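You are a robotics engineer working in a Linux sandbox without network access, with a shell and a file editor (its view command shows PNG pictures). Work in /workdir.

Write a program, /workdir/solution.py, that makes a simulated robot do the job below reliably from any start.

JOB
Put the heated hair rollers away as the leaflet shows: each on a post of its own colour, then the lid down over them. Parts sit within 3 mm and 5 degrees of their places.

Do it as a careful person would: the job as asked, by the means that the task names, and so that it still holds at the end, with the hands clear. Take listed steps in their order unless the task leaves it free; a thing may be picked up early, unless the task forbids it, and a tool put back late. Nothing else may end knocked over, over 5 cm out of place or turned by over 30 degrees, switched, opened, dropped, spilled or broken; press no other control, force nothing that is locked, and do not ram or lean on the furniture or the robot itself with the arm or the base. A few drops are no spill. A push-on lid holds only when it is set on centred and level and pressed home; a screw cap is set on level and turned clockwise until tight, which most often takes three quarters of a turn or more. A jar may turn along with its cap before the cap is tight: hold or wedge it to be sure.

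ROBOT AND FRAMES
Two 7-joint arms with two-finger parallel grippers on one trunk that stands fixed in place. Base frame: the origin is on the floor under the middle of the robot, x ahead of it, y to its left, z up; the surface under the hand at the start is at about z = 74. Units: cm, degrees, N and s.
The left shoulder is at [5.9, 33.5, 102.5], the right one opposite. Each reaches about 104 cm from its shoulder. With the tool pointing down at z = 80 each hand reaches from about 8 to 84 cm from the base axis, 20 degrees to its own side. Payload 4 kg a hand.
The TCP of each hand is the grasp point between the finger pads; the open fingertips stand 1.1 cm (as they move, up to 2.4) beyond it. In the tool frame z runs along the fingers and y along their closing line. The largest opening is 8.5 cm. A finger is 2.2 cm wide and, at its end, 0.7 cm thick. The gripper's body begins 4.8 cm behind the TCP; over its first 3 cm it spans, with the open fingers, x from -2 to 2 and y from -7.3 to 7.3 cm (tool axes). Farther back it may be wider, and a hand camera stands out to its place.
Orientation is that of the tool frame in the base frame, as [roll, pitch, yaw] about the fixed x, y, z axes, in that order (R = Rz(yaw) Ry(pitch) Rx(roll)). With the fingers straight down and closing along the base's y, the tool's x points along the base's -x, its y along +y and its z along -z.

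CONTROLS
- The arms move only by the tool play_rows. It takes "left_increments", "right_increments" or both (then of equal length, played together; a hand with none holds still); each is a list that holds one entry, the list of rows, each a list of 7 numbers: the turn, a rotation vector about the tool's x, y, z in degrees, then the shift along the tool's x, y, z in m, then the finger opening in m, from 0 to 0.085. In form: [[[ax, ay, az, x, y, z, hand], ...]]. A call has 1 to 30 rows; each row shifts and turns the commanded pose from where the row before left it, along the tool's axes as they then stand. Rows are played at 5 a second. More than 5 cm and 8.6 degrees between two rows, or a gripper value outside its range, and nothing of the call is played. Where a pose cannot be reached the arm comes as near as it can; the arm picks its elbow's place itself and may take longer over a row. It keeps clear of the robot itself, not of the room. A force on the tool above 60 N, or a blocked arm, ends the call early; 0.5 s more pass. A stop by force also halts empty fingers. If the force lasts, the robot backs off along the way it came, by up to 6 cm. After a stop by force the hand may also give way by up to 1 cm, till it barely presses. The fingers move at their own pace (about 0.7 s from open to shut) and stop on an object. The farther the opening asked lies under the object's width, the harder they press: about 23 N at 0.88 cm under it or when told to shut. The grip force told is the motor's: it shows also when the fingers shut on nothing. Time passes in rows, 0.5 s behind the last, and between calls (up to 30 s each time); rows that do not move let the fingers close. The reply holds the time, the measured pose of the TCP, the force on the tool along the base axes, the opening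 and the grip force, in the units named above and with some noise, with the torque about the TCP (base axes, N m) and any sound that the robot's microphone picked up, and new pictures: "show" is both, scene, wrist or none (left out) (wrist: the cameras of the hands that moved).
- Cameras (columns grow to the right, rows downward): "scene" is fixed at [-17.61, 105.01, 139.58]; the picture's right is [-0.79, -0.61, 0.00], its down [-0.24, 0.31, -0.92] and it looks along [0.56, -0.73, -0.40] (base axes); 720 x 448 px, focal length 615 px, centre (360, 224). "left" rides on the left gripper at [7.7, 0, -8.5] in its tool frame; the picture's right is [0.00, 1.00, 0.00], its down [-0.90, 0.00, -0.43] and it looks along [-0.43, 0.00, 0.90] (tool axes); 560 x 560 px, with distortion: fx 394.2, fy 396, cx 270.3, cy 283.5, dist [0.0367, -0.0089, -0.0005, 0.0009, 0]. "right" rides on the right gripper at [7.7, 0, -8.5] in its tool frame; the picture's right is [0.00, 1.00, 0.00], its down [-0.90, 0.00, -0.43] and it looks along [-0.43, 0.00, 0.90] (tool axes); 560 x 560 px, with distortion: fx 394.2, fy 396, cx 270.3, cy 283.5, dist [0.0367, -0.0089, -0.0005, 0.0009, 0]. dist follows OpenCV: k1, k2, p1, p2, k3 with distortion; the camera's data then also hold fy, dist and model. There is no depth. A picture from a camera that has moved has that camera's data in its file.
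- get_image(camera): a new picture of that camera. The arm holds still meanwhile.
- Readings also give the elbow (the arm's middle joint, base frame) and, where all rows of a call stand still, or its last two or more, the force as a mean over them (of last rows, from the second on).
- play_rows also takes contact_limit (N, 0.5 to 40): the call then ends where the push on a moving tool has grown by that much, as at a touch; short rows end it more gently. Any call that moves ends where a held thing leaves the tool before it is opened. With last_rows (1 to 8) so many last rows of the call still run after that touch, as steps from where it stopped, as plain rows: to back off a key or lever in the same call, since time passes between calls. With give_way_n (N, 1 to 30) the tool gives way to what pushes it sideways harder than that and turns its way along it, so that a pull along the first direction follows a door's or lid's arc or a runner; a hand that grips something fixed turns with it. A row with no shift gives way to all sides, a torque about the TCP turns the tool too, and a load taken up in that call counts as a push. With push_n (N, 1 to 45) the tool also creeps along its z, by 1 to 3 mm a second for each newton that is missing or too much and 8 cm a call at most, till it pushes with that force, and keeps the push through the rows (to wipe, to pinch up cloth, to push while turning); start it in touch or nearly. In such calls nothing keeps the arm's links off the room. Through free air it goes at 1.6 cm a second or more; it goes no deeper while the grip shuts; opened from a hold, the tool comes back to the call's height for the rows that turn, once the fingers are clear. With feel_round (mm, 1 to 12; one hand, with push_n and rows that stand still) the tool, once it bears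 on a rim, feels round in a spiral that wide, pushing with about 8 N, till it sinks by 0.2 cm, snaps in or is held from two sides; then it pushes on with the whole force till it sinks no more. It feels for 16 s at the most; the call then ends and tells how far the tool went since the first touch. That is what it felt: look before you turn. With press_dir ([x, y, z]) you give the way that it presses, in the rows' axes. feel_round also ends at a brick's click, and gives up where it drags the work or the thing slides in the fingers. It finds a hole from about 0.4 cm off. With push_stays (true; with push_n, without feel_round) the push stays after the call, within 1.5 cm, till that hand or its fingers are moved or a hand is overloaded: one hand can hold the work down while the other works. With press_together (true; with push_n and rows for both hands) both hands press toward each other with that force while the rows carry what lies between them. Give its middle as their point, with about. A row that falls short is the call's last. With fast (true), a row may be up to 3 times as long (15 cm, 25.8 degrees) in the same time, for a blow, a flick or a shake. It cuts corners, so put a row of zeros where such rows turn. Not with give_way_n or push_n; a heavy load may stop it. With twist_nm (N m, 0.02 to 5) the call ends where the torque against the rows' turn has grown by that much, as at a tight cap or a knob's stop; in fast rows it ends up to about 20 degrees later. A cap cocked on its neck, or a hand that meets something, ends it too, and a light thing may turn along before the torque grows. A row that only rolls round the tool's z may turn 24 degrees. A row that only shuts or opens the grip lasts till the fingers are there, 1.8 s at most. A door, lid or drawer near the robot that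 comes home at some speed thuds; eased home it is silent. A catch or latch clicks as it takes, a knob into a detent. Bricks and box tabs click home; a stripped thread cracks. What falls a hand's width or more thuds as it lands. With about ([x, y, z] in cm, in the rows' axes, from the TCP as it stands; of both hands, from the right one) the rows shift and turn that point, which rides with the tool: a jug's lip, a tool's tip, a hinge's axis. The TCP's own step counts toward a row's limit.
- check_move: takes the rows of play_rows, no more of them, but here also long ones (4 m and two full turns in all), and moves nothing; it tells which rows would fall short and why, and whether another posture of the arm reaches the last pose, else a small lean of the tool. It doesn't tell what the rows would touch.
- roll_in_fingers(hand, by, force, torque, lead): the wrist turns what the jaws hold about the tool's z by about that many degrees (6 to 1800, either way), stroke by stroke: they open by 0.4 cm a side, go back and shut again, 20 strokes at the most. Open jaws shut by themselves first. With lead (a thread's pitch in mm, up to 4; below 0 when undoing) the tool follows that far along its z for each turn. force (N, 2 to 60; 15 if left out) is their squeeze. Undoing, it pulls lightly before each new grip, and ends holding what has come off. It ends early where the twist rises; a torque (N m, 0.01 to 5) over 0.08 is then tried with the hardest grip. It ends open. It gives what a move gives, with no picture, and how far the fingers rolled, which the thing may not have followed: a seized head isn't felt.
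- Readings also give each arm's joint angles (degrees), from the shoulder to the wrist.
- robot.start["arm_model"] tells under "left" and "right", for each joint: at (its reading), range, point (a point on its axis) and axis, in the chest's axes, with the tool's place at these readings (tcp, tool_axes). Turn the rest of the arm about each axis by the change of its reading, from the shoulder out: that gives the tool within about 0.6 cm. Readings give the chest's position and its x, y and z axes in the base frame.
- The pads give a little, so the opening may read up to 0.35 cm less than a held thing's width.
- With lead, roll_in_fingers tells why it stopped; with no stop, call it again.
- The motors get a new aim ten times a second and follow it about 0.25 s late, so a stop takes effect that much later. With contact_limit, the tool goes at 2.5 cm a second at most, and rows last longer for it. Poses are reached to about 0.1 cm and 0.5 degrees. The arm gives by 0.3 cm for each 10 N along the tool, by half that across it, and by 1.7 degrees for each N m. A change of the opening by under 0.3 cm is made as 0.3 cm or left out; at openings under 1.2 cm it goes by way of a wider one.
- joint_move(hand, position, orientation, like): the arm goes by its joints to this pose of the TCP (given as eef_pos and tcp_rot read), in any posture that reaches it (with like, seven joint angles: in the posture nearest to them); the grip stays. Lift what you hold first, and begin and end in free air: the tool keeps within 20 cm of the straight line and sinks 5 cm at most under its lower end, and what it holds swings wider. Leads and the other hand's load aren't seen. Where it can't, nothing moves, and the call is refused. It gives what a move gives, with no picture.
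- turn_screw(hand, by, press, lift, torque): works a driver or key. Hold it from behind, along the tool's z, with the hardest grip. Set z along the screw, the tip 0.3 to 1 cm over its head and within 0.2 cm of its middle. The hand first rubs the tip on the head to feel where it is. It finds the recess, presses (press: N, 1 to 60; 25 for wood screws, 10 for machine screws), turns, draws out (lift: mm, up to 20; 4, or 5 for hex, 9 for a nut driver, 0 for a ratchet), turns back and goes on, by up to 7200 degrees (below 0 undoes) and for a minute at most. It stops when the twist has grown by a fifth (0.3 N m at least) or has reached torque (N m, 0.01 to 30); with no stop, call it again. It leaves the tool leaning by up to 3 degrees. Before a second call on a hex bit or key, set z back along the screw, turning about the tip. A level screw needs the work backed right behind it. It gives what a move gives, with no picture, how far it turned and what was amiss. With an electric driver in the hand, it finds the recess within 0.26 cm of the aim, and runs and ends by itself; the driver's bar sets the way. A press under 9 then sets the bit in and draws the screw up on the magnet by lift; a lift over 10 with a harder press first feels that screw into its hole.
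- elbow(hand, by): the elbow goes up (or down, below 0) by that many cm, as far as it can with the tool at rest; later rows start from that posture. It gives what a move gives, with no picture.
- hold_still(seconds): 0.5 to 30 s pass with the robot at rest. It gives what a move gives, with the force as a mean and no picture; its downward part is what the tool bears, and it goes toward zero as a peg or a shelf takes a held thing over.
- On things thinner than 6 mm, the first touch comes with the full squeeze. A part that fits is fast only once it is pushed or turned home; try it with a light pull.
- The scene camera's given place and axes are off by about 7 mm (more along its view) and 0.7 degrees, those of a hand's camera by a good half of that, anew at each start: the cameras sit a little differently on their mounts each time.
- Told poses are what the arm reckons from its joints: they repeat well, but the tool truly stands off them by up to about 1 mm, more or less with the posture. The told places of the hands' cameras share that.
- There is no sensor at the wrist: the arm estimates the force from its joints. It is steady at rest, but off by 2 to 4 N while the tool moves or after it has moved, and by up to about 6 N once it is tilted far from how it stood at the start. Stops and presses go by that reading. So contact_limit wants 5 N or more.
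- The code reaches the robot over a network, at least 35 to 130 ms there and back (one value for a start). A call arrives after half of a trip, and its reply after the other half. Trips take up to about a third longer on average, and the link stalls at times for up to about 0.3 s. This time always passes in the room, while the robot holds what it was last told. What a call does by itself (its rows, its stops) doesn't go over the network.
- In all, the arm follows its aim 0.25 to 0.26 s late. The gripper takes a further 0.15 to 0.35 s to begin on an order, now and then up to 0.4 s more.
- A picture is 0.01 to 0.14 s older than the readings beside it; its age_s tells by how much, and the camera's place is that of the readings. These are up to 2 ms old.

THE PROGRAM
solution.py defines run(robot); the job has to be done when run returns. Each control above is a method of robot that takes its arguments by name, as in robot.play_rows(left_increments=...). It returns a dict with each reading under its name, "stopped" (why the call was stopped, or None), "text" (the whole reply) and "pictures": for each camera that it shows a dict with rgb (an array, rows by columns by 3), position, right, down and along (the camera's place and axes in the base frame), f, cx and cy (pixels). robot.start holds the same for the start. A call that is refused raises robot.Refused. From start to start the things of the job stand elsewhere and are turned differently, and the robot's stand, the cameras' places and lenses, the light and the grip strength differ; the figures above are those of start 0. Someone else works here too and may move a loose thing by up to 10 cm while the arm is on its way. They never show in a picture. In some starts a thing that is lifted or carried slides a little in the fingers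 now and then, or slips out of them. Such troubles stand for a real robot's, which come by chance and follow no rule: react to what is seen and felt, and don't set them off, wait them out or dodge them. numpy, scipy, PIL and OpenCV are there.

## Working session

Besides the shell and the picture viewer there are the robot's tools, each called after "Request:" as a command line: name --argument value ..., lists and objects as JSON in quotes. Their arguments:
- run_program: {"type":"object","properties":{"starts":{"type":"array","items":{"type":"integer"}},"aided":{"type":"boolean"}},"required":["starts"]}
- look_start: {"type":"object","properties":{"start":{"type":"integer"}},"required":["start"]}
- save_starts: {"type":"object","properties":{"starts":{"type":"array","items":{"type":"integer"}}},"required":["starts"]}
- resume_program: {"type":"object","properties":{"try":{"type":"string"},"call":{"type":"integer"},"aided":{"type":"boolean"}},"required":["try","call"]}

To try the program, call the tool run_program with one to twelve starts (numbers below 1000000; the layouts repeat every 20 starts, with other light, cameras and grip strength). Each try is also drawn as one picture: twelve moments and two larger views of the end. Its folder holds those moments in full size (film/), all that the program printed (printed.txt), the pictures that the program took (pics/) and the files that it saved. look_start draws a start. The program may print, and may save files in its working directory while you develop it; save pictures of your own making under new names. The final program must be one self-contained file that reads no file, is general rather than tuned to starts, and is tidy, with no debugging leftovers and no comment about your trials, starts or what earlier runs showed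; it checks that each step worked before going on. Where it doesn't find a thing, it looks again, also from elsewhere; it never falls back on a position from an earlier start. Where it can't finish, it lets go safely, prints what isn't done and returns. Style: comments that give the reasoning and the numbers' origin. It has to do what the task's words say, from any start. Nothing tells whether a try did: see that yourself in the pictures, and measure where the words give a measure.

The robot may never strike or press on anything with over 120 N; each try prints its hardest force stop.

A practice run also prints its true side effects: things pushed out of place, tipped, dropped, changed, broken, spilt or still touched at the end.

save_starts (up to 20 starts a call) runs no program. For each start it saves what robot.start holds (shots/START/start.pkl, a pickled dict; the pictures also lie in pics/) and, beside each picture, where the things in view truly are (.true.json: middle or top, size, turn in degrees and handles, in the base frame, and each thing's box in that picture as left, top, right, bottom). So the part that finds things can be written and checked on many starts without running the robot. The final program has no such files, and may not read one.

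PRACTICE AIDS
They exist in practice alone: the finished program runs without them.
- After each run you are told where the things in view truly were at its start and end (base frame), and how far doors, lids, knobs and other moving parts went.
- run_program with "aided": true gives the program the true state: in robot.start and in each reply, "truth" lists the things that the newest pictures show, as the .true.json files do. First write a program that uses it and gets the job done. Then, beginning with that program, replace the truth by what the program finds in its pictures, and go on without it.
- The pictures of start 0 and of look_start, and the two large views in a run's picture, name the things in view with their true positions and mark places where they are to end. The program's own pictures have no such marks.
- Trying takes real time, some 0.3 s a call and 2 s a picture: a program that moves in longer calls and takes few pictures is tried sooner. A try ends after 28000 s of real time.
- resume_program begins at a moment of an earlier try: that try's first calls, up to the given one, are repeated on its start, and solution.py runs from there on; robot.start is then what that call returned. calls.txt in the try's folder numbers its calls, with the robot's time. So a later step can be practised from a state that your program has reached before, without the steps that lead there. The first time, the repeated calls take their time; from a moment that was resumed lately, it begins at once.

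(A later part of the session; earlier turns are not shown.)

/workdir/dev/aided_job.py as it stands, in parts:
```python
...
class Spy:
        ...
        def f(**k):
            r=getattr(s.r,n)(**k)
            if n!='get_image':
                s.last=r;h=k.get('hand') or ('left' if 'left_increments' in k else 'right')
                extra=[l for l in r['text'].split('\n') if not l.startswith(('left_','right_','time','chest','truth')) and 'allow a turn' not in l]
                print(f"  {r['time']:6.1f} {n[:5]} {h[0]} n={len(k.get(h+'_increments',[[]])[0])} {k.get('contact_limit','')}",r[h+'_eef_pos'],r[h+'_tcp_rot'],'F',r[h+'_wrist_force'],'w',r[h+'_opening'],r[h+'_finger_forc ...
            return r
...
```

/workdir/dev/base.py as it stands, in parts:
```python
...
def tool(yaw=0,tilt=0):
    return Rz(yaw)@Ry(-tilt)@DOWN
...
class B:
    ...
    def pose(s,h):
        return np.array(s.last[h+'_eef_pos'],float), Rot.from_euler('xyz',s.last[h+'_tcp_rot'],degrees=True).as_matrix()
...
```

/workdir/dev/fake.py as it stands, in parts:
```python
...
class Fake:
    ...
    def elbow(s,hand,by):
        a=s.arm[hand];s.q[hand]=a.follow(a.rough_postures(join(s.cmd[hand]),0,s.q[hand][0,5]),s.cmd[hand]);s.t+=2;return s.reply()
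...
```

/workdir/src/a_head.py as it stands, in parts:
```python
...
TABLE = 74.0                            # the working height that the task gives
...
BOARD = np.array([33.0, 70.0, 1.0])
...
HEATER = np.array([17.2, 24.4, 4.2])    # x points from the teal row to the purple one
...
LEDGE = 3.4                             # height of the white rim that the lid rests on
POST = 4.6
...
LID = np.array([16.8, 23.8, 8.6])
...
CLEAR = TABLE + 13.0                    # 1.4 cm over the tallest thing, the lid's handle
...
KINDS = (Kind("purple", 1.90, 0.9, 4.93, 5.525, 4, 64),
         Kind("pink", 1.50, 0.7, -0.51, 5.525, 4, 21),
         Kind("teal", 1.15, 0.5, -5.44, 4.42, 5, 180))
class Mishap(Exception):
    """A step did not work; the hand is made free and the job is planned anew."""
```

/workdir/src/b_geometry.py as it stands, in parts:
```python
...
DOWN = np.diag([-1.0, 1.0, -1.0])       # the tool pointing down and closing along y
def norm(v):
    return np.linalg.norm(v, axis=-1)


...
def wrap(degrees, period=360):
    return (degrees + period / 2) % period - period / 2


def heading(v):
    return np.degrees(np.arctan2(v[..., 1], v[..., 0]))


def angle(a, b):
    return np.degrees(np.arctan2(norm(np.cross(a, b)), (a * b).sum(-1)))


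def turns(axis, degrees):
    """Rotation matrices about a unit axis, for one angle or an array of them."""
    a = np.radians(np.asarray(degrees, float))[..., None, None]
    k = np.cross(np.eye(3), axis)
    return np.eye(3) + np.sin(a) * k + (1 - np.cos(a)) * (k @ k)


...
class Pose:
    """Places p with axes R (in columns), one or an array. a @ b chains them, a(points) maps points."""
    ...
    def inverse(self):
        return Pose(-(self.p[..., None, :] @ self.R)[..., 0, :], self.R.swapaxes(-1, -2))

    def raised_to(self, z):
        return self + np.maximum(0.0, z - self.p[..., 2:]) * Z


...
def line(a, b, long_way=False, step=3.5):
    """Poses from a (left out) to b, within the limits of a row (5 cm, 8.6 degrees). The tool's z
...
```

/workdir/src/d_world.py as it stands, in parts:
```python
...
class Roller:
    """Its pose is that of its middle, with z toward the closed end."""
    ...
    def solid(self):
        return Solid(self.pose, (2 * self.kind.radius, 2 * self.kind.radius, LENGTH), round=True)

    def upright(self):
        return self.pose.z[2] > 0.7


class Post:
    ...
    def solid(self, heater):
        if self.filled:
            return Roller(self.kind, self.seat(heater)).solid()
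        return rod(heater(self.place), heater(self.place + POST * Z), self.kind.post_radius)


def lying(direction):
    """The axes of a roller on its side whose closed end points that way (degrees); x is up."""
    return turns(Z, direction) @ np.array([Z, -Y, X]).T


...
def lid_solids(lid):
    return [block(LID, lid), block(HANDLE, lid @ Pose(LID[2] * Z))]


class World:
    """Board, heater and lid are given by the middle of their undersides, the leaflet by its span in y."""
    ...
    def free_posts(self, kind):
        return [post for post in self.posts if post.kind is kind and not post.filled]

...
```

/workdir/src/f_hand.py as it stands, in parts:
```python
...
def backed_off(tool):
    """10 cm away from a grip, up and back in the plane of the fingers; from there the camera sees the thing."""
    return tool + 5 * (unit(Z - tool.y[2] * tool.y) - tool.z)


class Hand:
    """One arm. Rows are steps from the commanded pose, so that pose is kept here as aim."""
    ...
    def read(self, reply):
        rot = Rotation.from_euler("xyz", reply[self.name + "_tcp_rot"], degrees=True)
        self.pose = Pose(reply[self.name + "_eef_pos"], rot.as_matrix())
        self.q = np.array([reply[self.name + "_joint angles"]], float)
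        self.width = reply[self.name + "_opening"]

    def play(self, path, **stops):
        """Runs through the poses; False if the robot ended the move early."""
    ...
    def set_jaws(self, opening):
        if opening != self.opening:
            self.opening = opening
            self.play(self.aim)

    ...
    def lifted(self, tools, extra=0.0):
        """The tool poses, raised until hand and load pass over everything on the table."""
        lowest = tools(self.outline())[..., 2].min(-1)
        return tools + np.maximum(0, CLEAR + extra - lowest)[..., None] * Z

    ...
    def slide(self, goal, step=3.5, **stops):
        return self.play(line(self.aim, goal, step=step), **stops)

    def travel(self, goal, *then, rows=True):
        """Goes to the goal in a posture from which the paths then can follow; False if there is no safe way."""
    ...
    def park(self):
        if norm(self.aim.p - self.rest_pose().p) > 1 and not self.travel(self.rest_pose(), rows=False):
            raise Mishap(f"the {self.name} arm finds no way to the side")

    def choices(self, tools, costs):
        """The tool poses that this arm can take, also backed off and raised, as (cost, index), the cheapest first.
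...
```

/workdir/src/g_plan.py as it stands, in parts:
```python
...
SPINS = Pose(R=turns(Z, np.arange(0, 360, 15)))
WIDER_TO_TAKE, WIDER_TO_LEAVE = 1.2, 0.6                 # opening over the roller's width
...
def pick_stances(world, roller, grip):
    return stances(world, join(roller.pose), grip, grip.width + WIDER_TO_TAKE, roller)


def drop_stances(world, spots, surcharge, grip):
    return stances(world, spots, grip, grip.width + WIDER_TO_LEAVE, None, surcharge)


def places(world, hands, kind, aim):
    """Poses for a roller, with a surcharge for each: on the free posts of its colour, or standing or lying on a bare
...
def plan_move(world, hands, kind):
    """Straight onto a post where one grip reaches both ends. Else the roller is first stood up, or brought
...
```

```bash
cd /workdir; df -h . | tail -1; ls runs/005_start0/pics | head -8; ls runs/005_start0/pics | wc -l; du -sh runs/*; python - <<'E'
import pickle,cv2,numpy as np,glob
S=pickle.load(open('runs/005_start0/shots.pkl','rb'))
fs=sorted(f for f in glob.glob('runs/005_start0/pics/*.png') if not f.split('/')[-1].startswith('000'))
print(len(S),len(fs),fs[:3])
a=cv2.imdecode(S[0]['pic']['rgb'],1);b=cv2.imread(fs[0])[...,::-1];print(np.abs(a.astype(int)-b).max())
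print(S[0]['truth'][0])
E
head -30 runs/005_start0/calls.txt
```

```text
/dev/vda        252G  1.6G   80G   2% /
000_left.json
000_left.png
000_right.json
000_right.png
000_scene.json
000_scene.png
007_right.json
007_right.png
72
32M	runs/002_start0
14M	runs/003_start15
56M	runs/004_start15
35M	runs/005_start0
21M	runs/005_start2
33 33 ['runs/005_start0/pics/007_right.png', 'runs/005_start0/pics/009_right.png', 'runs/005_start0/pics/013_right.png']
0
{'name': 'roller heater', 'centre': [58.5, 10.0, 79.4], 'size': [24.4, 17.4, 8.8], 'yaw': -90.0, 'tilt': 0, 'foot_top_z': [75.0, 83.8]}
1 1.7 s elbow
2 4.9 s elbow
3 9.0 s play_rows
4 10.4 s play_rows
5 12.9 s play_rows
6 13.0 s get_image
7 13.9 s play_rows
8 14.0 s get_image
9 16.6 s play_rows
10 18.3 s play_rows
11 18.4 s get_image
12 21.4 s play_rows
13 21.5 s get_image
14 22.3 s play_rows
15 22.4 s get_image
16 25.1 s play_rows
17 26.6 s play_rows
18 27.7 s play_rows
19 27.8 s get_image
20 29.3 s play_rows
21 31.9 s play_rows
22 32.0 s get_image
23 33.0 s play_rows
24 33.0 s get_image
25 35.6 s play_rows
26 37.3 s play_rows
27 37.3 s get_image
28 41.2 s play_rows
29 41.2 s get_image
30 42.2 s play_rows
```

```bash
cd /workdir; cat > dev/aided_job.py <<'E'


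import pickle, time
np.set_printoptions(precision=2,suppress=True,linewidth=200)
def fill(w,T):
    for t in T:
        c=np.array(t['centre'])
        if t['name']=='roller board': w.board=Pose([c[0],c[1],74]);w.leaflet=(c[1]-22,c[1]+22)
    if w.board is None: w.board=Pose([68,10,74]);w.leaflet=(-10,32.3)
    old=w.loose;w.loose=[]
    for t in T:
        c=np.array(t['centre'])
        if t['name']=='roller heater': w.heater=Pose([c[0],c[1],t['foot_top_z'][0]],turns(Z,t['yaw']+90))@Pose([.12,0,0])
        elif 'lid' in t['name']: w.lid=Pose([c[0],c[1],t['foot_top_z'][0]],turns(Z,t['yaw']+90))
        elif t['name'].endswith('roller') and c[2]<79:
            k=[k for k in KINDS if k.name in t['name']][0]
            o=[o for o in old if o.kind is k and norm(o.pose.p-c)<2 and o not in w.loose]
            if t['tilt']<45: R=np.eye(3)
            elif o and not o[0].upright(): h=heading(o[0].pose.z);R=lying(h+wrap(t['yaw']-h,90))
            else:
                d=c-w.board.p;e=np.abs(d[:2])-BOARD[:2]/2;out=heading(d*(X if e[0]>e[1] else Y));R=lying(out+wrap(t['yaw']-out,90))
            if o: o[0].pose=Pose(c,R);w.loose.append(o[0])
            else: w.loose.append(Roller(k,Pose(c,R)))
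    new=[o for o in w.loose if o not in old]
    for o in old:
        if o not in w.loose:
            m=[n for n in new if n.kind is o.kind and norm(n.pose.p-o.pose.p)<12]
            if m: print('TRUTH MOVED',o.kind.name,o.pose.p,m[0].pose.p);new.remove(m[0])
            else: w.loose.append(o)
class Spy:
    def __init__(s,r): s.r=r;s.start=r.start;s.Refused=r.Refused;s.last=r.start
    def __getattr__(s,n):
        def f(**k):
            try: r=getattr(s.r,n)(**k)
            except s.r.Refused as e: print('  REFUSED',n,e,np.array(k.get('like',0)));raise
            if n!='get_image':
                s.last=r;h=k.get('hand') or ('left' if 'left_increments' in k else 'right')
                extra=[l for l in r['text'].split('\n') if not l.startswith(('left_','right_','time','chest','truth')) and 'allow a turn' not in l]
                print(f"  {r['time']:6.1f} {n[:5]} {h[0]} n={len(k.get(h+'_increments',[[]])[0])} {k.get('contact_limit','')}",r[h+'_eef_pos'],r[h+'_tcp_rot'],'F',r[h+'_wrist_force'],'w',r[h+'_opening'],np.round(r[h+'_joint angles']).astype(int),extra or '')
            return r
        return f
def run(robot):
    robot=Spy(robot);w=World();fill(w,robot.start['truth']);shots=[]
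    H=[Hand(robot,n,w) for n in('left','right')];H[0].other,H[1].other=H[1],H[0];state=dict(held=None,target=None)
    def keep(h,tag,r):
        P=r['pictures'][h.name]
        shots.append(dict(tag=tag,cam=h.name,pic={k:(cv2.imencode('.png',v)[1] if k=='rgb' else v) for k,v in P.items()},truth=r['truth'],p=np.array(h.pose.p),R=np.array(h.pose.R),width=h.width,filled=[p.filled for p in w.posts],
            oq=h.other.q,q=h.q,held=state['held'],target=state['target'],loose=[(o.kind.name,np.array(o.pose.p),np.array(o.pose.R)) for o in w.loose],heater=(np.array(w.heater.p),np.array(w.heater.R)),lid=w.lid and (np.array(w.lid.p),np.array(w.lid.R)) if False else None if w.lid is None else (np.array(w.lid.p),np.array(w.lid.R)),board=np.array(w.board.p)))
    def look(h,tag,upd=True):
        r=robot.get_image(camera=h.name)
        if upd: fill(w,r['truth'])
        keep(h,tag,r);print('look',len(shots)-1,tag)
        return r['truth']
    def near(T,p):
        t=min(T,key=lambda t:norm(np.array(t['centre'])-p));return t['name'],t['centre'],t['tilt'],t['yaw']
    def gaze(h,point,dist,yaw,lean,tag):
        d=np.array([0,15,-15,30,-30,60,-60,180]);R=turns(Y,-lean)@turns(Z,yaw+d)@DOWN;tools=Pose(point-dist*R[:,:,2],R)
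        for _,i in islice(h.choices(tools,np.abs(d)/5.),3):
            if h.travel(tools[i]): return look(h,tag)
        print('NOGAZE')
    try:
        for h in H: keep(h,'start',robot.start)
        for h in H: h.read(robot.elbow(hand=h.name,by=10));h.slide(h.aim.raised_to(TABLE+42));look(h,'high')
        for h in H:
            h.other.park();s=h.side;c=w.heater(HEATER[2]*Z)
            gaze(h,w.board((-2,30*s,0)),32,100*s,0,'side')
            for off,dist,yaw,lean in((5*s,28,100*s,0),(0,20,160*s,28),(-3*s,18,-100*s,0),(0,22,-100*s,20)): gaze(h,c+off*Y,dist,yaw,lean,'calib')
        for n in range(30):
            kind=next((k for k in KINDS if w.free_posts(k) and any(o.kind is k for o in w.loose)),None)
            if kind is None: break
            p=plan_move(w,H,kind)
            if p is None: print('NOPLAN');w.loose=[o for o in w.loose if o.kind is not kind];continue
            h=p.hand;print('==',p.roller.kind.name,p.roller.pose.p,p.roller.upright(),h.name,p.aims,angle(p.grip.tool.z,-Z),p.grip.width)
            h.other.park();h.set_jaws(p.grip.width+WIDER_TO_TAKE)
            tools,c=pick_stances(w,p.roller,p.grip)
            for k,(c1,i) in enumerate(islice(h.choices(tools,c),6)):
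                T=tools[i];down=line(backed_off(T),T);up=line(T,T.raised_to(CLEAR+7))
                if h.travel(backed_off(T),down,up): break
            else: print('NOROUTE pick');break
            b=p.roller.pose;G=b.inverse()@T;state['target']=(kind.name,np.array(b.p),np.array(b.R));look(h,'hover')
            if p.roller not in w.loose or norm(p.roller.pose.p-b.p)>.3: print('MOVED');continue
            h.play(line(h.aim,T+.5*(backed_off(T).p-T.p)));look(h,'near')
            if p.roller not in w.loose or norm(p.roller.pose.p-b.p)>.3: print('MOVED near');h.slide(backed_off(T));continue
            T=p.roller.pose@G
            h.play(line(h.aim,T),contact_limit=8);print('left to go',h.pose.p-T.p);h.set_jaws(0);g=p.grip.tool.inverse();state['held']=(p.roller.kind.name,np.array(g.p),np.array(g.R));state['target']=None
            w.loose.remove(p.roller);h.load=[Roller(p.roller.kind,g).solid()]
            sp,su=places(w,H,p.roller.kind,p.aims[0]);tools,c=drop_stances(w,sp,su,p.grip)
            try:
                for k2,(c2,i) in enumerate(islice(h.choices(tools,c),6)):
                    D=tools[i];down=line(h.lifted(D),D);up=line(D,backed_off(D))
                    if h.travel(h.lifted(D),down,up): break
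                else: print('NOROUTE place');break
                TR=look(h,'over',False);ex=(h.pose@g).p;t=near(TR,ex);print('HELD',t,ex)
                j=i//len(SPINS);off=ex-t[1];D=D+off*(np.abs(off)>.15)
                if not h.play(line(h.aim,D+(POST+.6 if p.aims[0]=='post' else 1.5)*Z)): raise Mishap('stopped')
            except Mishap as e:
                print('MISHAP',e);h.load=[];state['held']=None;h.set_jaws(8.5);look(h,'lost');h.slide(h.aim.raised_to(TABLE+32));look(h,'lost');continue
            TR=look(h,'low',False);ex=(h.pose@g).p;print('HELD',near(TR,ex),ex)
            ok=h.play(line(h.aim,D+-.1*Z,step=1),contact_limit=8);print('left to go',h.pose.p-D.p)
            h.set_jaws(p.grip.width+WIDER_TO_LEAVE);h.load=[];state['held']=None;h.play(line(h.aim,backed_off(D)))
            if p.aims[0]=='post': w.free_posts(kind)[j].filled=True
            else: w.loose.append(Roller(p.roller.kind,sp[j]))
            TR=look(h,'after');print('RESULT',near(TR,sp[j].p),sp[j].p)
        h=H[0];h.other.park();h.set_jaws(4.0)
        G=Pose((LID[2]+.3+2.4)*Z,turns(Z,90)@DOWN);two=Pose(R=turns(Z,[0,180]))
        gaze(h,w.heater(HEATER[2]*Z),24,100,0,'check')
        for k in range(2):
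            tools=w.lid@two@G
            for _,i in h.choices(tools,np.zeros(2)):
                T=tools[i]
                if h.travel(T+12*Z,line(T+12*Z,T)): break
            look(h,'lid hover')
        h.play(line(h.aim,T+4*Z));look(h,'lid near');h.play(line(h.aim,T),contact_limit=8);h.set_jaws(0);TR=look(h,'lid gripped');print(near(TR,w.lid.p+5*Z))
        h.load=lid_solids(G.inverse());w.lid=None;tools=w.heater@Pose(LEDGE*Z)@two@G
        for _,i in h.choices(tools,np.zeros(2)):
            D=tools[i]
            if h.travel(h.lifted(D),line(h.lifted(D),D)): break
        TR=look(h,'lid over',False);print([t for t in TR if 'lid' in t['name']],(h.pose@G.inverse()).p)
        h.play(line(h.aim,D+2*Z));look(h,'lid low',False)
        h.play(line(h.aim,D+-1.0*Z,step=.3),contact_limit=8);print('left to go',h.pose.p-D.p)
        h.play(line(h.aim,h.aim+-1.5*Z,step=.15),contact_limit=30);print('left to go',h.pose.p-D.p)
        h.set_jaws(4);h.load=[];h.play(line(h.aim,D+12*Z));TR=look(h,'lid after');print([t for t in TR if 'lid' in t['name'] or 'heater' in t['name']])
    except Mishap as e: print('MISHAP END',e)
    finally:
        pickle.dump(shots,open('shots.pkl','wb'))
E
cat src/a_head.py src/b_geometry.py src/c_arm.py src/d_world.py src/f_hand.py src/g_plan.py dev/aided_job.py > solution.py; python -c "
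import ast;ast.parse(open('/workdir/solution.py').read())"
```

```text
(no output)
```

Request:
run_program --starts '[21,22,23,25,26,27,29,33,34,39]' --aided true

```text
start 21: the program ran to its end; ended at 514 s after 330 calls; force stops 0; side effects: none; picture: runs/006_start21/film.png
truly, at the start (base frame, cm): roller heater middle [61.8, 20.8, 79.4], turned -85.0 degrees; large purple roller middle [43.7, 9.1, 77.1], turned 8.0 degrees; large purple roller middle [47.1, -25.0, 75.9], turned 172.0 degrees; large purple roller middle [64.1, -24.9, 75.9], turned 177.0 degrees; large purple roller middle [78.7, 13.9, 78.1], turned 173.0 degrees; medium pink roller middle [50.9, -10.9, 78.1], turned 68.0 degrees; medium pink roller middle [48.0, 18.2, 78.1], turned 36.0 degrees; medium pink roller middle [79.2, -12.2, 78.1], turned -102.0 degrees; medium pink roller middle [67.9, -11.5, 78.1], turned -123.0 degrees; small teal roller middle [50.9, -4.2, 78.1], turned 151.0 degrees; small teal roller middle [50.2, 1.4, 78.1], turned -134.0 degrees; small teal roller middle [78.0, -18.5, 78.1], turned -94.0 degrees; small teal roller middle [76.8, 19.6, 78.1], turned -158.0 degrees; small teal roller middle [58.8, 3.1, 78.1], turned 107.0 degrees; clear roller lid middle [62.5, 49.3, 80.3], turned 133.0 degrees; roller board middle [64.0, 15.0, 74.5], turned -90.0 degrees
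truly, at the end (base frame, cm): roller heater middle [61.8, 20.8, 79.4], turned -85.0 degrees; large purple roller middle [66.1, 29.4, 82.3], turned 87.0 degrees; large purple roller middle [67.0, 18.4, 82.3], turned -148.0 degrees; large purple roller middle [66.6, 23.9, 82.3], turned 166.0 degrees; large purple roller middle [67.5, 13.0, 82.3], turned 148.0 degrees; medium pink roller middle [60.7, 29.0, 82.3], turned 133.0 degrees; medium pink roller middle [62.1, 12.6, 82.3], turned 25.0 degrees; medium pink roller middle [61.7, 18.0, 82.3], turned -67.0 degrees; medium pink roller middle [61.2, 23.5, 82.3], turned -164.0 degrees; small teal roller middle [56.5, 20.4, 82.3], turned -174.0 degrees; small teal roller middle [56.2, 24.8, 82.3], turned -84.0 degrees; small teal roller middle [56.9, 16.0, 82.3], turned -44.0 degrees; small teal roller middle [55.8, 29.2, 82.3], turned 162.0 degrees; small teal roller middle [57.2, 11.6, 82.3], turned 93.0 degrees; clear roller lid middle [61.9, 20.9, 83.7], turned 95.0 degrees; roller board middle [64.0, 15.0, 74.5], turned -90.0 degrees
26, 95.61] [179.9, -15.2, -39.9] F [-0.1, 1.0, 1.6] w 2.91 [ 19  23  31 100 -29  53  66] 
look 91 after
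RESULT ('small teal roller', [55.8, 29.2, 82.3], 0, 162.0) [55.73 29.14 82.3 ]
   491.8 play_ l n=1  [54.47, 30.26, 95.61] [179.9, -15.2, -39.9] F [-0.2, 1.0, 1.6] w 4.03 [ 19  23  31 100 -29  53  66] 
NOGAZE
   494.8 play_ l n=8  [62.57, 49.3, 98.34] [180.0, -0.1, -47.0] F [1.6, -0.4, 1.2] w 4.03 [ -2  43  32  58 -22  84  76] 
look 92 lid hover
   496.1 play_ l n=3  [62.57, 49.25, 98.37] [-179.9, -0.2, -47.1] F [1.7, -0.5, 1.5] w 4.03 [ -2  43  32  58 -22  84  76] 
look 93 lid hover
   497.3 play_ l n=3  [62.58, 49.31, 90.34] [180.0, -0.1, -47.1] F [1.8, 0.3, 1.9] w 4.03 [ -1  47  32  67 -24  72  79] 
look 94 lid near
   499.6 play_ l n=2 8 [62.57, 49.25, 86.33] [180.0, -0.2, -47.1] F [0.9, -0.6, 2.0] w 4.03 [ -1  49  31  70 -25  67  80] 
   500.9 play_ l n=1  [62.55, 49.24, 86.33] [180.0, -0.2, -47.1] F [-0.1, -1.1, 5.1] w 1.6 [ -1  49  31  70 -25  67  80] 
look 95 lid gripped
('clear roller lid', [62.5, 49.3, 80.3], 0, 133.0)
   504.4 play_ l n=14  [61.97, 20.79, 98.33] [179.9, -0.1, -84.8] F [0.8, 1.0, -2.4] w 1.6 [ 24  40  24  63 -16  80  83] 
look 96 lid over
[{'name': 'clear roller lid', 'centre': [61.9, 20.9, 92.3], 'size': [23.8, 16.8, 10.6], 'yaw': 95.0, 'tilt': 0, 'foot_top_z': [87.0, 97.6]}] [61.95 20.77 87.03]
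   505.5 play_ l n=2  [61.94, 20.8, 91.71] [-180.0, -0.1, -85.1] F [3.0, -0.2, -1.2] w 1.6 [ 24  43  24  70 -17  71  85] 
look 97 lid low
   508.2 play_ l n=11 8 [61.9, 20.78, 89.73] [-179.9, 0.0, -85.3] F [1.6, -1.6, 0.9] w 1.6 [ 24  44  23  72 -17  68  85] ["stopped in row 10 (left hand): the force on the tool changed by as much as was asked; the commanded pose now lies on the row's line, as far along as the tool got"]
left to go [-0.02 -0.03  0.03]
   510.9 play_ l n=11 30 [61.9, 20.77, 89.72] [-179.9, 0.0, -85.2] F [-7.4, 0.7, 24.7] w 1.6 [ 24  44  23  72 -17  68  85] 
left to go [-0.02 -0.04  0.02]
   512.9 play_ l n=1  [61.92, 20.76, 89.73] [-179.9, -0.1, -85.2] F [1.9, -1.0, 1.4] w 4.03 [ 24  44  23  72 -17  68  85] 
   514.3 play_ l n=4  [61.96, 20.86, 101.65] [-180.0, 0.0, -84.7] F [1.0, -0.5, 1.7] w 4.03 [ 22  39  23  58 -14  86  81] 
look 98 lid after
[{'name': 'roller heater', 'centre': [61.8, 20.8, 79.4], 'size': [24.4, 17.4, 8.8], 'yaw': -85.0, 'tilt': 0, 'foot_top_z': [75.0, 83.8]}, {'name': 'clear roller lid', 'centre': [61.9, 20.9, 83.7], 'size': [23.8, 16.8, 10.6], 'yaw': 95.0, 'tilt': 0, 'foot_top_z': [78.4, 89.0]}]

start 22: the program ran to its end; ended at 527 s after 325 calls; force stops 0; side effects: none; picture: runs/006_start22/film.png
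truly, at the start (base frame, cm): roller heater middle [58.5, 5.0, 79.4], turned -90.0 degrees; large purple roller middle [42.4, 4.3, 75.9], turned 78.0 degrees; large purple roller middle [57.4, -28.5, 78.1], turned 22.0 degrees; large purple roller middle [68.9, -32.0, 77.1], turned 114.0 degrees; large purple roller middle [77.1, 11.9, 78.1], turned 80.0 degrees; medium pink roller middle [44.1, -14.6, 77.1], turned 150.0 degrees; medium pink roller middle [53.2, -13.8, 78.1], turned 30.0 degrees; medium pink roller middle [75.7, -22.3, 78.1], turned 99.0 degrees; medium pink roller middle [60.0, -10.7, 78.1], turned -61.0 degrees; small teal roller middle [49.2, -20.6, 78.1], turned 57.0 degrees; small teal roller middle [49.8, -33.2, 75.1], turned -174.0 degrees; small teal roller middle [83.8, -21.8, 75.1], turned -4.0 degrees; small teal roller middle [76.6, -14.1, 78.1], turned 50.0 degrees; small teal roller middle [62.5, -17.0, 78.1], turned 117.0 degrees; clear roller lid middle [65.0, 33.9, 80.3], turned -107.0 degrees; roller board middle [64.0, 5.0, 74.5], turned -90.0 degrees
truly, at the end (base frame, cm): roller heater middle [58.5, 5.0, 79.4], turned -90.0 degrees; large purple roller middle [63.6, 2.3, 82.3], turned 1.0 degrees; large purple roller middle [63.5, -3.3, 82.3], turned 35.0 degrees; large purple roller middle [63.5, 7.7, 82.3], turned -156.0 degrees; large purple roller middle [63.6, 13.2, 82.3], turned 37.0 degrees; medium pink roller middle [58.1, -3.3, 82.3], turned 165.0 degrees; medium pink roller middle [58.1, 7.7, 82.3], turned -45.0 degrees; medium pink roller middle [58.1, 13.3, 82.3], turned 98.0 degrees; medium pink roller middle [58.1, 2.3, 82.3], turned 29.0 degrees; small teal roller middle [53.2, 5.0, 82.3], turned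 72.0 degrees; small teal roller middle [53.3, 9.4, 82.3], turned -36.0 degrees; small teal roller middle [53.3, 0.6, 82.3], turned 0.0 degrees; small teal roller middle [53.2, 13.8, 82.3], turned 50.0 degrees; small teal roller middle [53.2, -3.8, 82.3], turned 132.0 degrees; clear roller lid middle [58.6, 4.9, 83.7], turned -90.0 degrees; roller board middle [64.0, 5.0, 74.5], turned -90.0 degrees
[1.6, -0.7, -0.4] w 2.88 [ -57   23  -68   92 -158  -80 -113] 
   503.5 play_ r n=1  [44.0, -39.51, 105.04] [-179.9, 0.2, 80.2] F [1.6, -0.8, -0.3] w 2.88 [ -57   23  -68   92 -158  -80 -113] 
   504.6 play_ l n=1  [43.98, 54.99, 105.0] [-179.9, 0.1, -79.9] F [0.8, 0.8, 2.4] w 4.0 [-53  22 -33  83  12  79  99] 
NOGAZE
   507.5 play_ l n=11  [65.01, 33.95, 98.33] [-180.0, 0.2, -106.9] F [0.7, -0.8, 2.1] w 4.0 [-15  46 -35  56  24  84  94] 
look 89 lid hover
   508.8 play_ l n=3  [65.03, 33.97, 98.37] [-179.9, 0.2, -106.8] F [0.7, -0.8, 2.2] w 4.0 [-15  46 -35  56  24  84  94] 
look 90 lid hover
   510.1 play_ l n=3  [65.01, 33.99, 90.37] [-179.9, 0.3, -106.8] F [1.4, -1.5, 2.9] w 4.0 [-16  49 -33  65  26  73  91] 
look 91 lid near
   512.3 play_ l n=2 8 [65.03, 33.97, 86.31] [-179.9, 0.2, -106.8] F [-0.1, -1.8, 3.0] w 4.0 [-16  51 -32  68  27  67  90] 
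   513.6 play_ l n=1  [65.02, 33.97, 86.31] [180.0, 0.2, -106.8] F [-0.7, -2.2, 3.0] w 1.6 [-16  51 -32  68  27  67  90] 
look 92 lid gripped
('clear roller lid', [65.0, 33.9, 80.3], 0, -107.0)
   517.3 play_ l n=14  [58.68, 4.99, 98.26] [-179.9, 0.1, -89.7] F [0.5, -0.4, 0.4] w 1.6 [ 16  46 -30  54  21  84  50] 
look 93 lid over
[{'name': 'clear roller lid', 'centre': [58.7, 4.8, 92.3], 'size': [23.8, 16.8, 10.6], 'yaw': -90.0, 'tilt': 0, 'foot_top_z': [86.9, 97.6]}] [58.7   5.01 86.96]
   518.4 play_ l n=2  [58.75, 5.13, 91.72] [-179.9, 0.1, -89.7] F [-0.2, -0.3, 1.4] w 1.6 [ 14  49 -31  62  24  75  48] 
look 94 lid low
   521.0 play_ l n=11 8 [58.57, 5.05, 89.7] [180.0, 0.2, -90.0] F [-1.9, -0.6, 2.4] w 1.6 [ 14  50 -30  64  24  72  47] ["stopped in row 10 (left hand): the force on the tool changed by as much as was asked; the commanded pose now lies on the row's line, as far along as the tool got"]
left to go [-0.05  0.05  0.  ]
   523.8 play_ l n=11 30 [58.56, 5.05, 89.68] [-179.9, 0.2, -90.0] F [-9.5, 5.2, 25.0] w 1.6 [ 14  50 -30  64  24  72  47] 
left to go [-0.06  0.05 -0.02]
   526.0 play_ l n=1  [58.56, 5.06, 89.68] [180.0, 0.1, -90.0] F [0.7, 0.0, 2.8] w 4.05 [ 14  50 -30  64  24  72  47] 
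   527.4 play_ l n=4  [58.7, 5.07, 101.74] [-179.9, 0.1, -90.0] F [0.4, 0.3, 0.3] w 4.05 [ 16  45 -31  49  22  90  51] 
look 95 lid after
[{'name': 'roller heater', 'centre': [58.5, 5.0, 79.4], 'size': [24.4, 17.4, 8.8], 'yaw': -90.0, 'tilt': 0, 'foot_top_z': [75.0, 83.8]}, {'name': 'clear roller lid', 'centre': [58.6, 4.9, 83.7], 'size': [23.8, 16.8, 10.6], 'yaw': -90.0, 'tilt': 0, 'foot_top_z': [78.4, 89.0]}]

start 23: the program ran to its end; ended at 546 s after 334 calls; force stops 0; side effects: none; picture: runs/006_start23/film.png
truly, at the start (base frame, cm): roller heater middle [63.5, 17.5, 79.4], turned -172.0 degrees; large purple roller middle [61.5, 0.9, 78.1], turned -5.0 degrees; large purple roller middle [62.2, -29.8, 75.9], turned 83.0 degrees; large purple roller middle [81.7, -24.7, 78.1], turned -107.0 degrees; large purple roller middle [75.1, 0.4, 78.1], turned 15.0 degrees; medium pink roller middle [54.6, -23.7, 78.1], turned -57.0 degrees; medium pink roller middle [60.6, -17.9, 78.1], turned -170.0 degrees; medium pink roller middle [64.4, -6.3, 78.1], turned -93.0 degrees; medium pink roller middle [88.6, -14.1, 75.5], turned 90.0 degrees; small teal roller middle [49.7, -7.1, 77.1], turned -117.0 degrees; small teal roller middle [50.9, -11.1, 77.1], turned 97.0 degrees; small teal roller middle [65.9, -20.5, 78.1], turned 133.0 degrees; small teal roller middle [74.0, -12.2, 78.1], turned -87.0 degrees; small teal roller middle [70.6, -23.3, 78.1], turned -149.0 degrees; clear roller lid middle [69.9, 42.2, 80.3], turned -87.0 degrees; roller board middle [69.0, 10.0, 74.5], turned -90.0 degrees
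truly, at the end (base frame, cm): roller heater middle [63.5, 17.5, 79.4], turned -172.0 degrees; large purple roller middle [66.9, 12.9, 82.3], turned 2.0 degrees; large purple roller middle [72.3, 13.6, 82.3], turned -172.0 degrees; large purple roller middle [56.0, 11.4, 82.3], turned -69.0 degrees; large purple roller middle [61.5, 12.2, 82.3], turned -39.0 degrees; medium pink roller middle [60.7, 17.5, 82.3], turned -95.0 degrees; medium pink roller middle [71.6, 19.1, 82.3], turned 131.0 degrees; medium pink roller middle [55.3, 16.7, 82.3], turned -131.0 degrees; medium pink roller middle [88.6, -14.1, 75.5], turned 90.0 degrees; small teal roller middle [67.1, 23.3, 82.3], turned -49.0 degrees; small teal roller middle [62.8, 22.8, 82.3], turned 163.0 degrees; small teal roller middle [58.4, 22.1, 82.3], turned -174.0 degrees; small teal roller middle [54.0, 21.5, 82.3], turned -79.0 degrees; small teal roller middle [71.5, 23.9, 82.3], turned -172.0 degrees; clear roller lid middle [63.6, 17.4, 83.7], turned 8.0 degrees; roller board middle [69.0, 10.0, 74.5], turned -90.0 degrees
4, 93.87] [179.9, -41.8, -82.0] F [1.6, 0.0, 1.4] w 2.9 [-25  58 -28  54 -19  74  96] 
look 91 after
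RESULT ('small teal roller', [71.5, 24.0, 82.3], 0, -172.0) [71.51 24.   82.3 ]
NOPLAN
   522.0 play_ l n=1  [70.92, 28.21, 93.88] [179.9, -41.9, -82.0] F [1.6, -0.1, 1.5] w 4.03 [-25  58 -28  53 -19  74  96] 
NOGAZE
   524.5 play_ l n=9  [69.92, 42.21, 98.36] [180.0, -0.2, -86.8] F [0.4, -0.4, -0.4] w 4.03 [-11  52 -10  36   8  92  92] 
look 92 lid hover
   525.9 play_ l n=3  [69.91, 42.19, 98.31] [180.0, -0.2, -86.8] F [0.4, -0.5, -0.3] w 4.03 [-11  52 -10  36   8  92  92] 
look 93 lid hover
   527.1 play_ l n=3  [69.86, 42.2, 90.37] [180.0, -0.2, -86.8] F [-0.6, 0.9, 1.8] w 4.03 [-12  54 -10  48   8  79  91] 
look 94 lid near
   529.4 play_ l n=2 8 [69.86, 42.17, 86.25] [179.9, -0.2, -86.8] F [1.3, 0.6, 0.6] w 4.03 [-12  56 -10  52   9  73  91] 
   530.9 play_ l n=1  [69.84, 42.17, 86.29] [179.9, -0.2, -86.8] F [-1.0, 1.3, 0.0] w 1.61 [-12  56 -10  52   9  73  91] 
look 95 lid gripped
('clear roller lid', [69.8, 42.2, 80.3], 0, -87.0)
   535.5 play_ l n=19  [63.57, 17.33, 98.36] [179.9, -0.1, 7.8] F [0.7, 1.8, -3.3] w 1.61 [ 19  42  10  55  -7  82 -19] 
look 96 lid over
[{'name': 'clear roller lid', 'centre': [63.5, 17.3, 92.4], 'size': [23.8, 16.8, 10.6], 'yaw': 8.0, 'tilt': 0, 'foot_top_z': [87.0, 97.7]}] [63.59 17.31 87.06]
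   536.6 play_ l n=2  [63.59, 17.38, 91.71] [179.8, -0.1, 8.3] F [0.7, 0.2, -2.6] w 1.61 [ 19  45   9  63  -7  72 -19] 
look 97 lid low
   539.5 play_ l n=11 8 [63.54, 17.47, 89.68] [179.9, -0.3, 8.2] F [-1.6, 2.4, -0.6] w 1.61 [ 19  46   9  66  -7  69 -19] ["stopped in row 11 (left hand): the force on the tool changed by as much as was asked; the commanded pose now lies on the row's line, as far along as the tool got"]
left to go [ 0.02  0.09 -0.02]
   542.3 play_ l n=11 30 [63.53, 17.45, 89.67] [179.8, -0.5, 8.2] F [-7.6, 4.1, 23.1] w 1.61 [ 20  46   9  66  -7  69 -19] 
left to go [ 0.01  0.07 -0.03]
   543.9 play_ l n=1  [63.56, 17.43, 89.64] [179.9, -0.5, 8.1] F [0.9, -0.2, -0.3] w 4.03 [ 20  46   9  66  -7  68 -19] 
   546.0 play_ l n=4  [63.61, 17.25, 101.57] [-179.9, 0.4, 8.1] F [-0.7, 1.3, -0.2] w 4.03 [ 19  43   9  49  -6  89 -20] 
look 98 lid after
[{'name': 'roller heater', 'centre': [63.5, 17.5, 79.4], 'size': [24.4, 17.4, 8.8], 'yaw': -172.0, 'tilt': 0, 'foot_top_z': [75.0, 83.8]}, {'name': 'clear roller lid', 'centre': [63.6, 17.4, 83.7], 'size': [23.8, 16.8, 10.6], 'yaw': 8.0, 'tilt': 0, 'foot_top_z': [78.4, 89.0]}]

start 25: the program ran to its end; ended at 570 s after 333 calls; force stops 0; side effects: none; picture: runs/006_start25/film.png
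truly, at the start (base frame, cm): roller heater middle [58.5, 5.0, 79.4], turned -90.0 degrees; large purple roller middle [44.6, -0.3, 77.1], turned 58.0 degrees; large purple roller middle [50.7, -19.4, 78.1], turned 7.0 degrees; large purple roller middle [72.6, -20.4, 78.1], turned -40.0 degrees; large purple roller middle [71.3, 12.4, 78.1], turned 125.0 degrees; medium pink roller middle [50.8, -34.2, 75.5], turned -6.0 degrees; medium pink roller middle [58.8, -34.3, 75.5], turned -173.0 degrees; medium pink roller middle [72.9, -28.3, 78.1], turned -22.0 degrees; medium pink roller middle [78.0, -26.7, 78.1], turned -167.0 degrees; small teal roller middle [45.0, -16.8, 77.1], turned 51.0 degrees; small teal roller middle [44.3, -8.6, 75.1], turned -86.0 degrees; small teal roller middle [78.4, -21.5, 78.1], turned -114.0 degrees; small teal roller middle [73.4, -11.8, 78.1], turned 129.0 degrees; small teal roller middle [59.4, -23.2, 78.1], turned 28.0 degrees; clear roller lid middle [59.5, 36.5, 80.3], turned 6.0 degrees; roller board middle [64.0, 5.0, 74.5], turned -90.0 degrees
truly, at the end (base frame, cm): roller heater middle [58.5, 5.0, 79.4], turned -90.0 degrees; large purple roller middle [63.6, 13.3, 82.3], turned 103.0 degrees; large purple roller middle [63.5, -3.3, 82.3], turned 22.0 degrees; large purple roller middle [63.5, 7.8, 82.3], turned -25.0 degrees; large purple roller middle [63.5, 2.2, 82.3], turned 35.0 degrees; medium pink roller middle [58.2, 7.7, 82.3], turned 147.0 degrees; medium pink roller middle [58.2, 13.3, 82.3], turned -72.0 degrees; medium pink roller middle [58.1, 2.3, 82.3], turned 9.0 degrees; medium pink roller middle [58.1, -3.3, 82.3], turned -152.0 degrees; small teal roller middle [53.2, 0.6, 82.3], turned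 52.0 degrees; small teal roller middle [53.2, 5.0, 82.3], turned 72.0 degrees; small teal roller middle [53.2, 13.8, 82.3], turned -129.0 degrees; small teal roller middle [53.2, -3.8, 82.3], turned 174.0 degrees; small teal roller middle [53.2, 9.4, 82.3], turned 88.0 degrees; clear roller lid middle [58.6, 5.0, 83.7], turned -90.0 degrees; roller board middle [64.0, 5.0, 74.5], turned -90.0 degrees
-179.9, 0.1, 79.9] F [-0.1, -0.3, -0.3] w 2.87 [-10  11  -1  93   0  76  89] 
   544.1 play_ r n=1  [44.03, -39.47, 105.01] [-179.9, 0.2, 79.9] F [0.1, -0.3, -0.4] w 2.87 [-10  11  -1  93   0  76  89] 
   545.2 play_ l n=1  [43.99, 55.01, 105.02] [-179.9, 0.0, -79.8] F [1.4, -2.8, -1.1] w 3.99 [-54  22 -34  83  12  79  99] 
NOGAZE
   548.9 play_ l n=15  [59.51, 36.5, 98.26] [-179.9, 0.1, 6.1] F [2.0, 0.1, 0.2] w 3.99 [-12  35 -14  71   8  75  -8] 
look 89 lid hover
   550.2 play_ l n=3  [59.51, 36.5, 98.25] [-179.9, 0.1, 6.0] F [2.1, 0.1, 0.0] w 3.99 [-12  35 -14  71   8  75  -8] 
look 90 lid hover
   551.5 play_ l n=3  [59.57, 36.5, 90.23] [-179.9, 0.1, 6.1] F [0.6, -0.3, 0.0] w 3.99 [-11  39 -13  79   9  63  -9] 
look 91 lid near
   553.7 play_ l n=2 8 [59.51, 36.47, 86.18] [-179.9, 0.2, 6.0] F [1.3, -0.9, 1.0] w 3.99 [-11  42 -12  82  10  57 -10] 
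   555.1 play_ l n=1  [59.48, 36.48, 86.2] [-179.9, 0.1, 6.0] F [0.2, -0.6, 2.6] w 1.61 [-11  42 -12  82  10  57 -10] 
look 92 lid gripped
('clear roller lid', [59.5, 36.5, 80.3], 0, 6.0)
   559.6 play_ l n=19  [58.64, 5.02, 98.26] [179.9, -0.2, -90.0] F [0.5, -0.3, -3.6] w 1.61 [ 14  47 -34  54  24  85  49] 
look 93 lid over
[{'name': 'clear roller lid', 'centre': [58.6, 5.0, 92.3], 'size': [23.8, 16.8, 10.6], 'yaw': -90.0, 'tilt': 0, 'foot_top_z': [87.0, 97.7]}] [58.62  4.98 86.96]
   560.6 play_ l n=2  [58.71, 5.05, 91.65] [-180.0, -0.2, -89.9] F [1.3, 0.0, -1.4] w 1.61 [ 13  49 -35  62  26  76  46] 
look 94 lid low
   563.4 play_ l n=11 8 [58.61, 4.99, 89.59] [-179.9, 0.0, -89.9] F [3.0, -0.4, 0.4] w 1.61 [ 13  50 -34  64  27  73  45] ["stopped in row 11 (left hand): the force on the tool changed by as much as was asked; the commanded pose now lies on the row's line, as far along as the tool got"]
left to go [-0.01 -0.01 -0.11]
   566.2 play_ l n=11 30 [58.61, 4.99, 89.59] [-179.7, 0.0, -89.9] F [-2.8, 4.2, 23.4] w 1.61 [ 13  50 -34  64  27  72  45] 
left to go [-0.01 -0.01 -0.11]
   568.6 play_ l n=1  [58.58, 5.0, 89.6] [-179.8, 0.0, -89.9] F [1.1, 0.5, 0.6] w 4.03 [ 13  50 -34  64  27  72  45] 
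   569.9 play_ l n=4  [58.68, 4.97, 101.69] [179.8, -0.1, -90.0] F [-0.9, 0.6, 0.0] w 4.03 [ 15  46 -34  49  24  91  50] 
look 95 lid after
[{'name': 'roller heater', 'centre': [58.5, 5.0, 79.4], 'size': [24.4, 17.4, 8.8], 'yaw': -90.0, 'tilt': 0, 'foot_top_z': [75.0, 83.8]}, {'name': 'clear roller lid', 'centre': [58.6, 5.0, 83.7], 'size': [23.8, 16.8, 10.6], 'yaw': -90.0, 'tilt': 0, 'foot_top_z': [78.4, 89.0]}]

start 26: the program ran to its end; ended at 560 s after 342 calls; force stops 0; side effects: none; picture: runs/006_start26/film.png
truly, at the start (base frame, cm): roller heater middle [58.5, 20.0, 79.4], turned -90.0 degrees; large purple roller middle [57.5, -10.1, 78.1], turned -8.0 degrees; large purple roller middle [44.1, 4.5, 77.1], turned -35.0 degrees; large purple roller middle [64.0, -4.3, 78.1], turned -90.0 degrees; large purple roller middle [72.4, 20.8, 78.1], turned -66.0 degrees; medium pink roller middle [43.6, -3.2, 77.1], turned -168.0 degrees; medium pink roller middle [50.7, -18.9, 75.5], turned 4.0 degrees; medium pink roller middle [77.9, -9.5, 78.1], turned 3.0 degrees; medium pink roller middle [65.6, -18.1, 75.5], turned 0.0 degrees; small teal roller middle [51.9, -1.1, 78.1], turned 127.0 degrees; small teal roller middle [53.9, -19.7, 75.1], turned -86.0 degrees; small teal roller middle [61.1, 3.3, 78.1], turned 44.0 degrees; small teal roller middle [73.8, 9.5, 78.1], turned 10.0 degrees; small teal roller middle [76.0, -16.3, 77.1], turned 25.0 degrees; clear roller lid middle [63.9, 54.1, 80.3], turned -109.0 degrees; roller board middle [64.0, 20.0, 74.5], turned -90.0 degrees
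truly, at the end (base frame, cm): roller heater middle [58.5, 20.0, 79.4], turned -90.0 degrees; large purple roller middle [63.6, 22.8, 82.3], turned -38.0 degrees; large purple roller middle [63.5, 28.3, 82.3], turned 25.0 degrees; large purple roller middle [63.6, 11.7, 82.3], turned -75.0 degrees; large purple roller middle [63.4, 17.2, 82.3], turned -155.0 degrees; medium pink roller middle [58.1, 11.7, 82.3], turned -123.0 degrees; medium pink roller middle [58.1, 17.2, 82.3], turned 105.0 degrees; medium pink roller middle [58.1, 22.7, 82.3], turned 33.0 degrees; medium pink roller middle [58.1, 28.3, 82.3], turned -168.0 degrees; small teal roller middle [53.2, 11.1, 82.3], turned -173.0 degrees; small teal roller middle [53.2, 24.3, 82.3], turned 12.0 degrees; small teal roller middle [53.2, 28.8, 82.3], turned 135.0 degrees; small teal roller middle [53.2, 15.6, 82.3], turned -35.0 degrees; small teal roller middle [53.2, 20.0, 82.3], turned 24.0 degrees; clear roller lid middle [58.6, 20.0, 83.7], turned -90.0 degrees; roller board middle [64.0, 20.0, 74.5], turned -90.0 degrees
-24.48, 105.02] [179.9, -0.1, 80.0] F [2.1, 2.4, -2.1] w 2.88 [10 12 -3 93  0 76 67] 
   534.0 play_ r n=1  [43.99, -24.46, 105.01] [179.9, -0.1, 80.1] F [2.1, 2.4, -2.1] w 2.88 [10 12 -3 93  0 76 67] 
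   535.2 play_ l n=1  [44.01, 54.97, 105.01] [-179.9, -0.1, -79.9] F [-1.4, 0.6, -0.7] w 4.03 [-31  18  -1  84   0  78 110] 
NOGAZE
   537.9 play_ l n=9  [63.95, 54.06, 98.29] [179.9, -0.2, -109.0] F [-0.6, -2.8, -0.8] w 4.03 [-23  47  -8  48   5  86 126] 
look 87 lid hover
   539.4 play_ l n=3  [63.93, 54.07, 98.3] [179.9, -0.2, -109.0] F [-0.6, -2.7, -1.0] w 4.03 [-23  47  -8  48   5  86 126] 
look 88 lid hover
   540.8 play_ l n=3  [63.94, 54.15, 90.33] [-180.0, -0.1, -109.0] F [-0.9, -0.7, 1.2] w 4.03 [-23  49  -6  58   4  74 127] 
look 89 lid near
   543.2 play_ l n=2 8 [63.94, 54.12, 86.28] [179.9, -0.2, -109.0] F [0.2, -1.6, -0.4] w 4.03 [-23  51  -6  61   5  68 126] 
   544.6 play_ l n=1  [63.91, 54.11, 86.3] [-180.0, -0.2, -109.0] F [-1.5, -2.6, 0.5] w 1.6 [-23  51  -6  61   5  68 126] 
look 90 lid gripped
('clear roller lid', [63.8, 54.1, 80.3], 0, -109.0)
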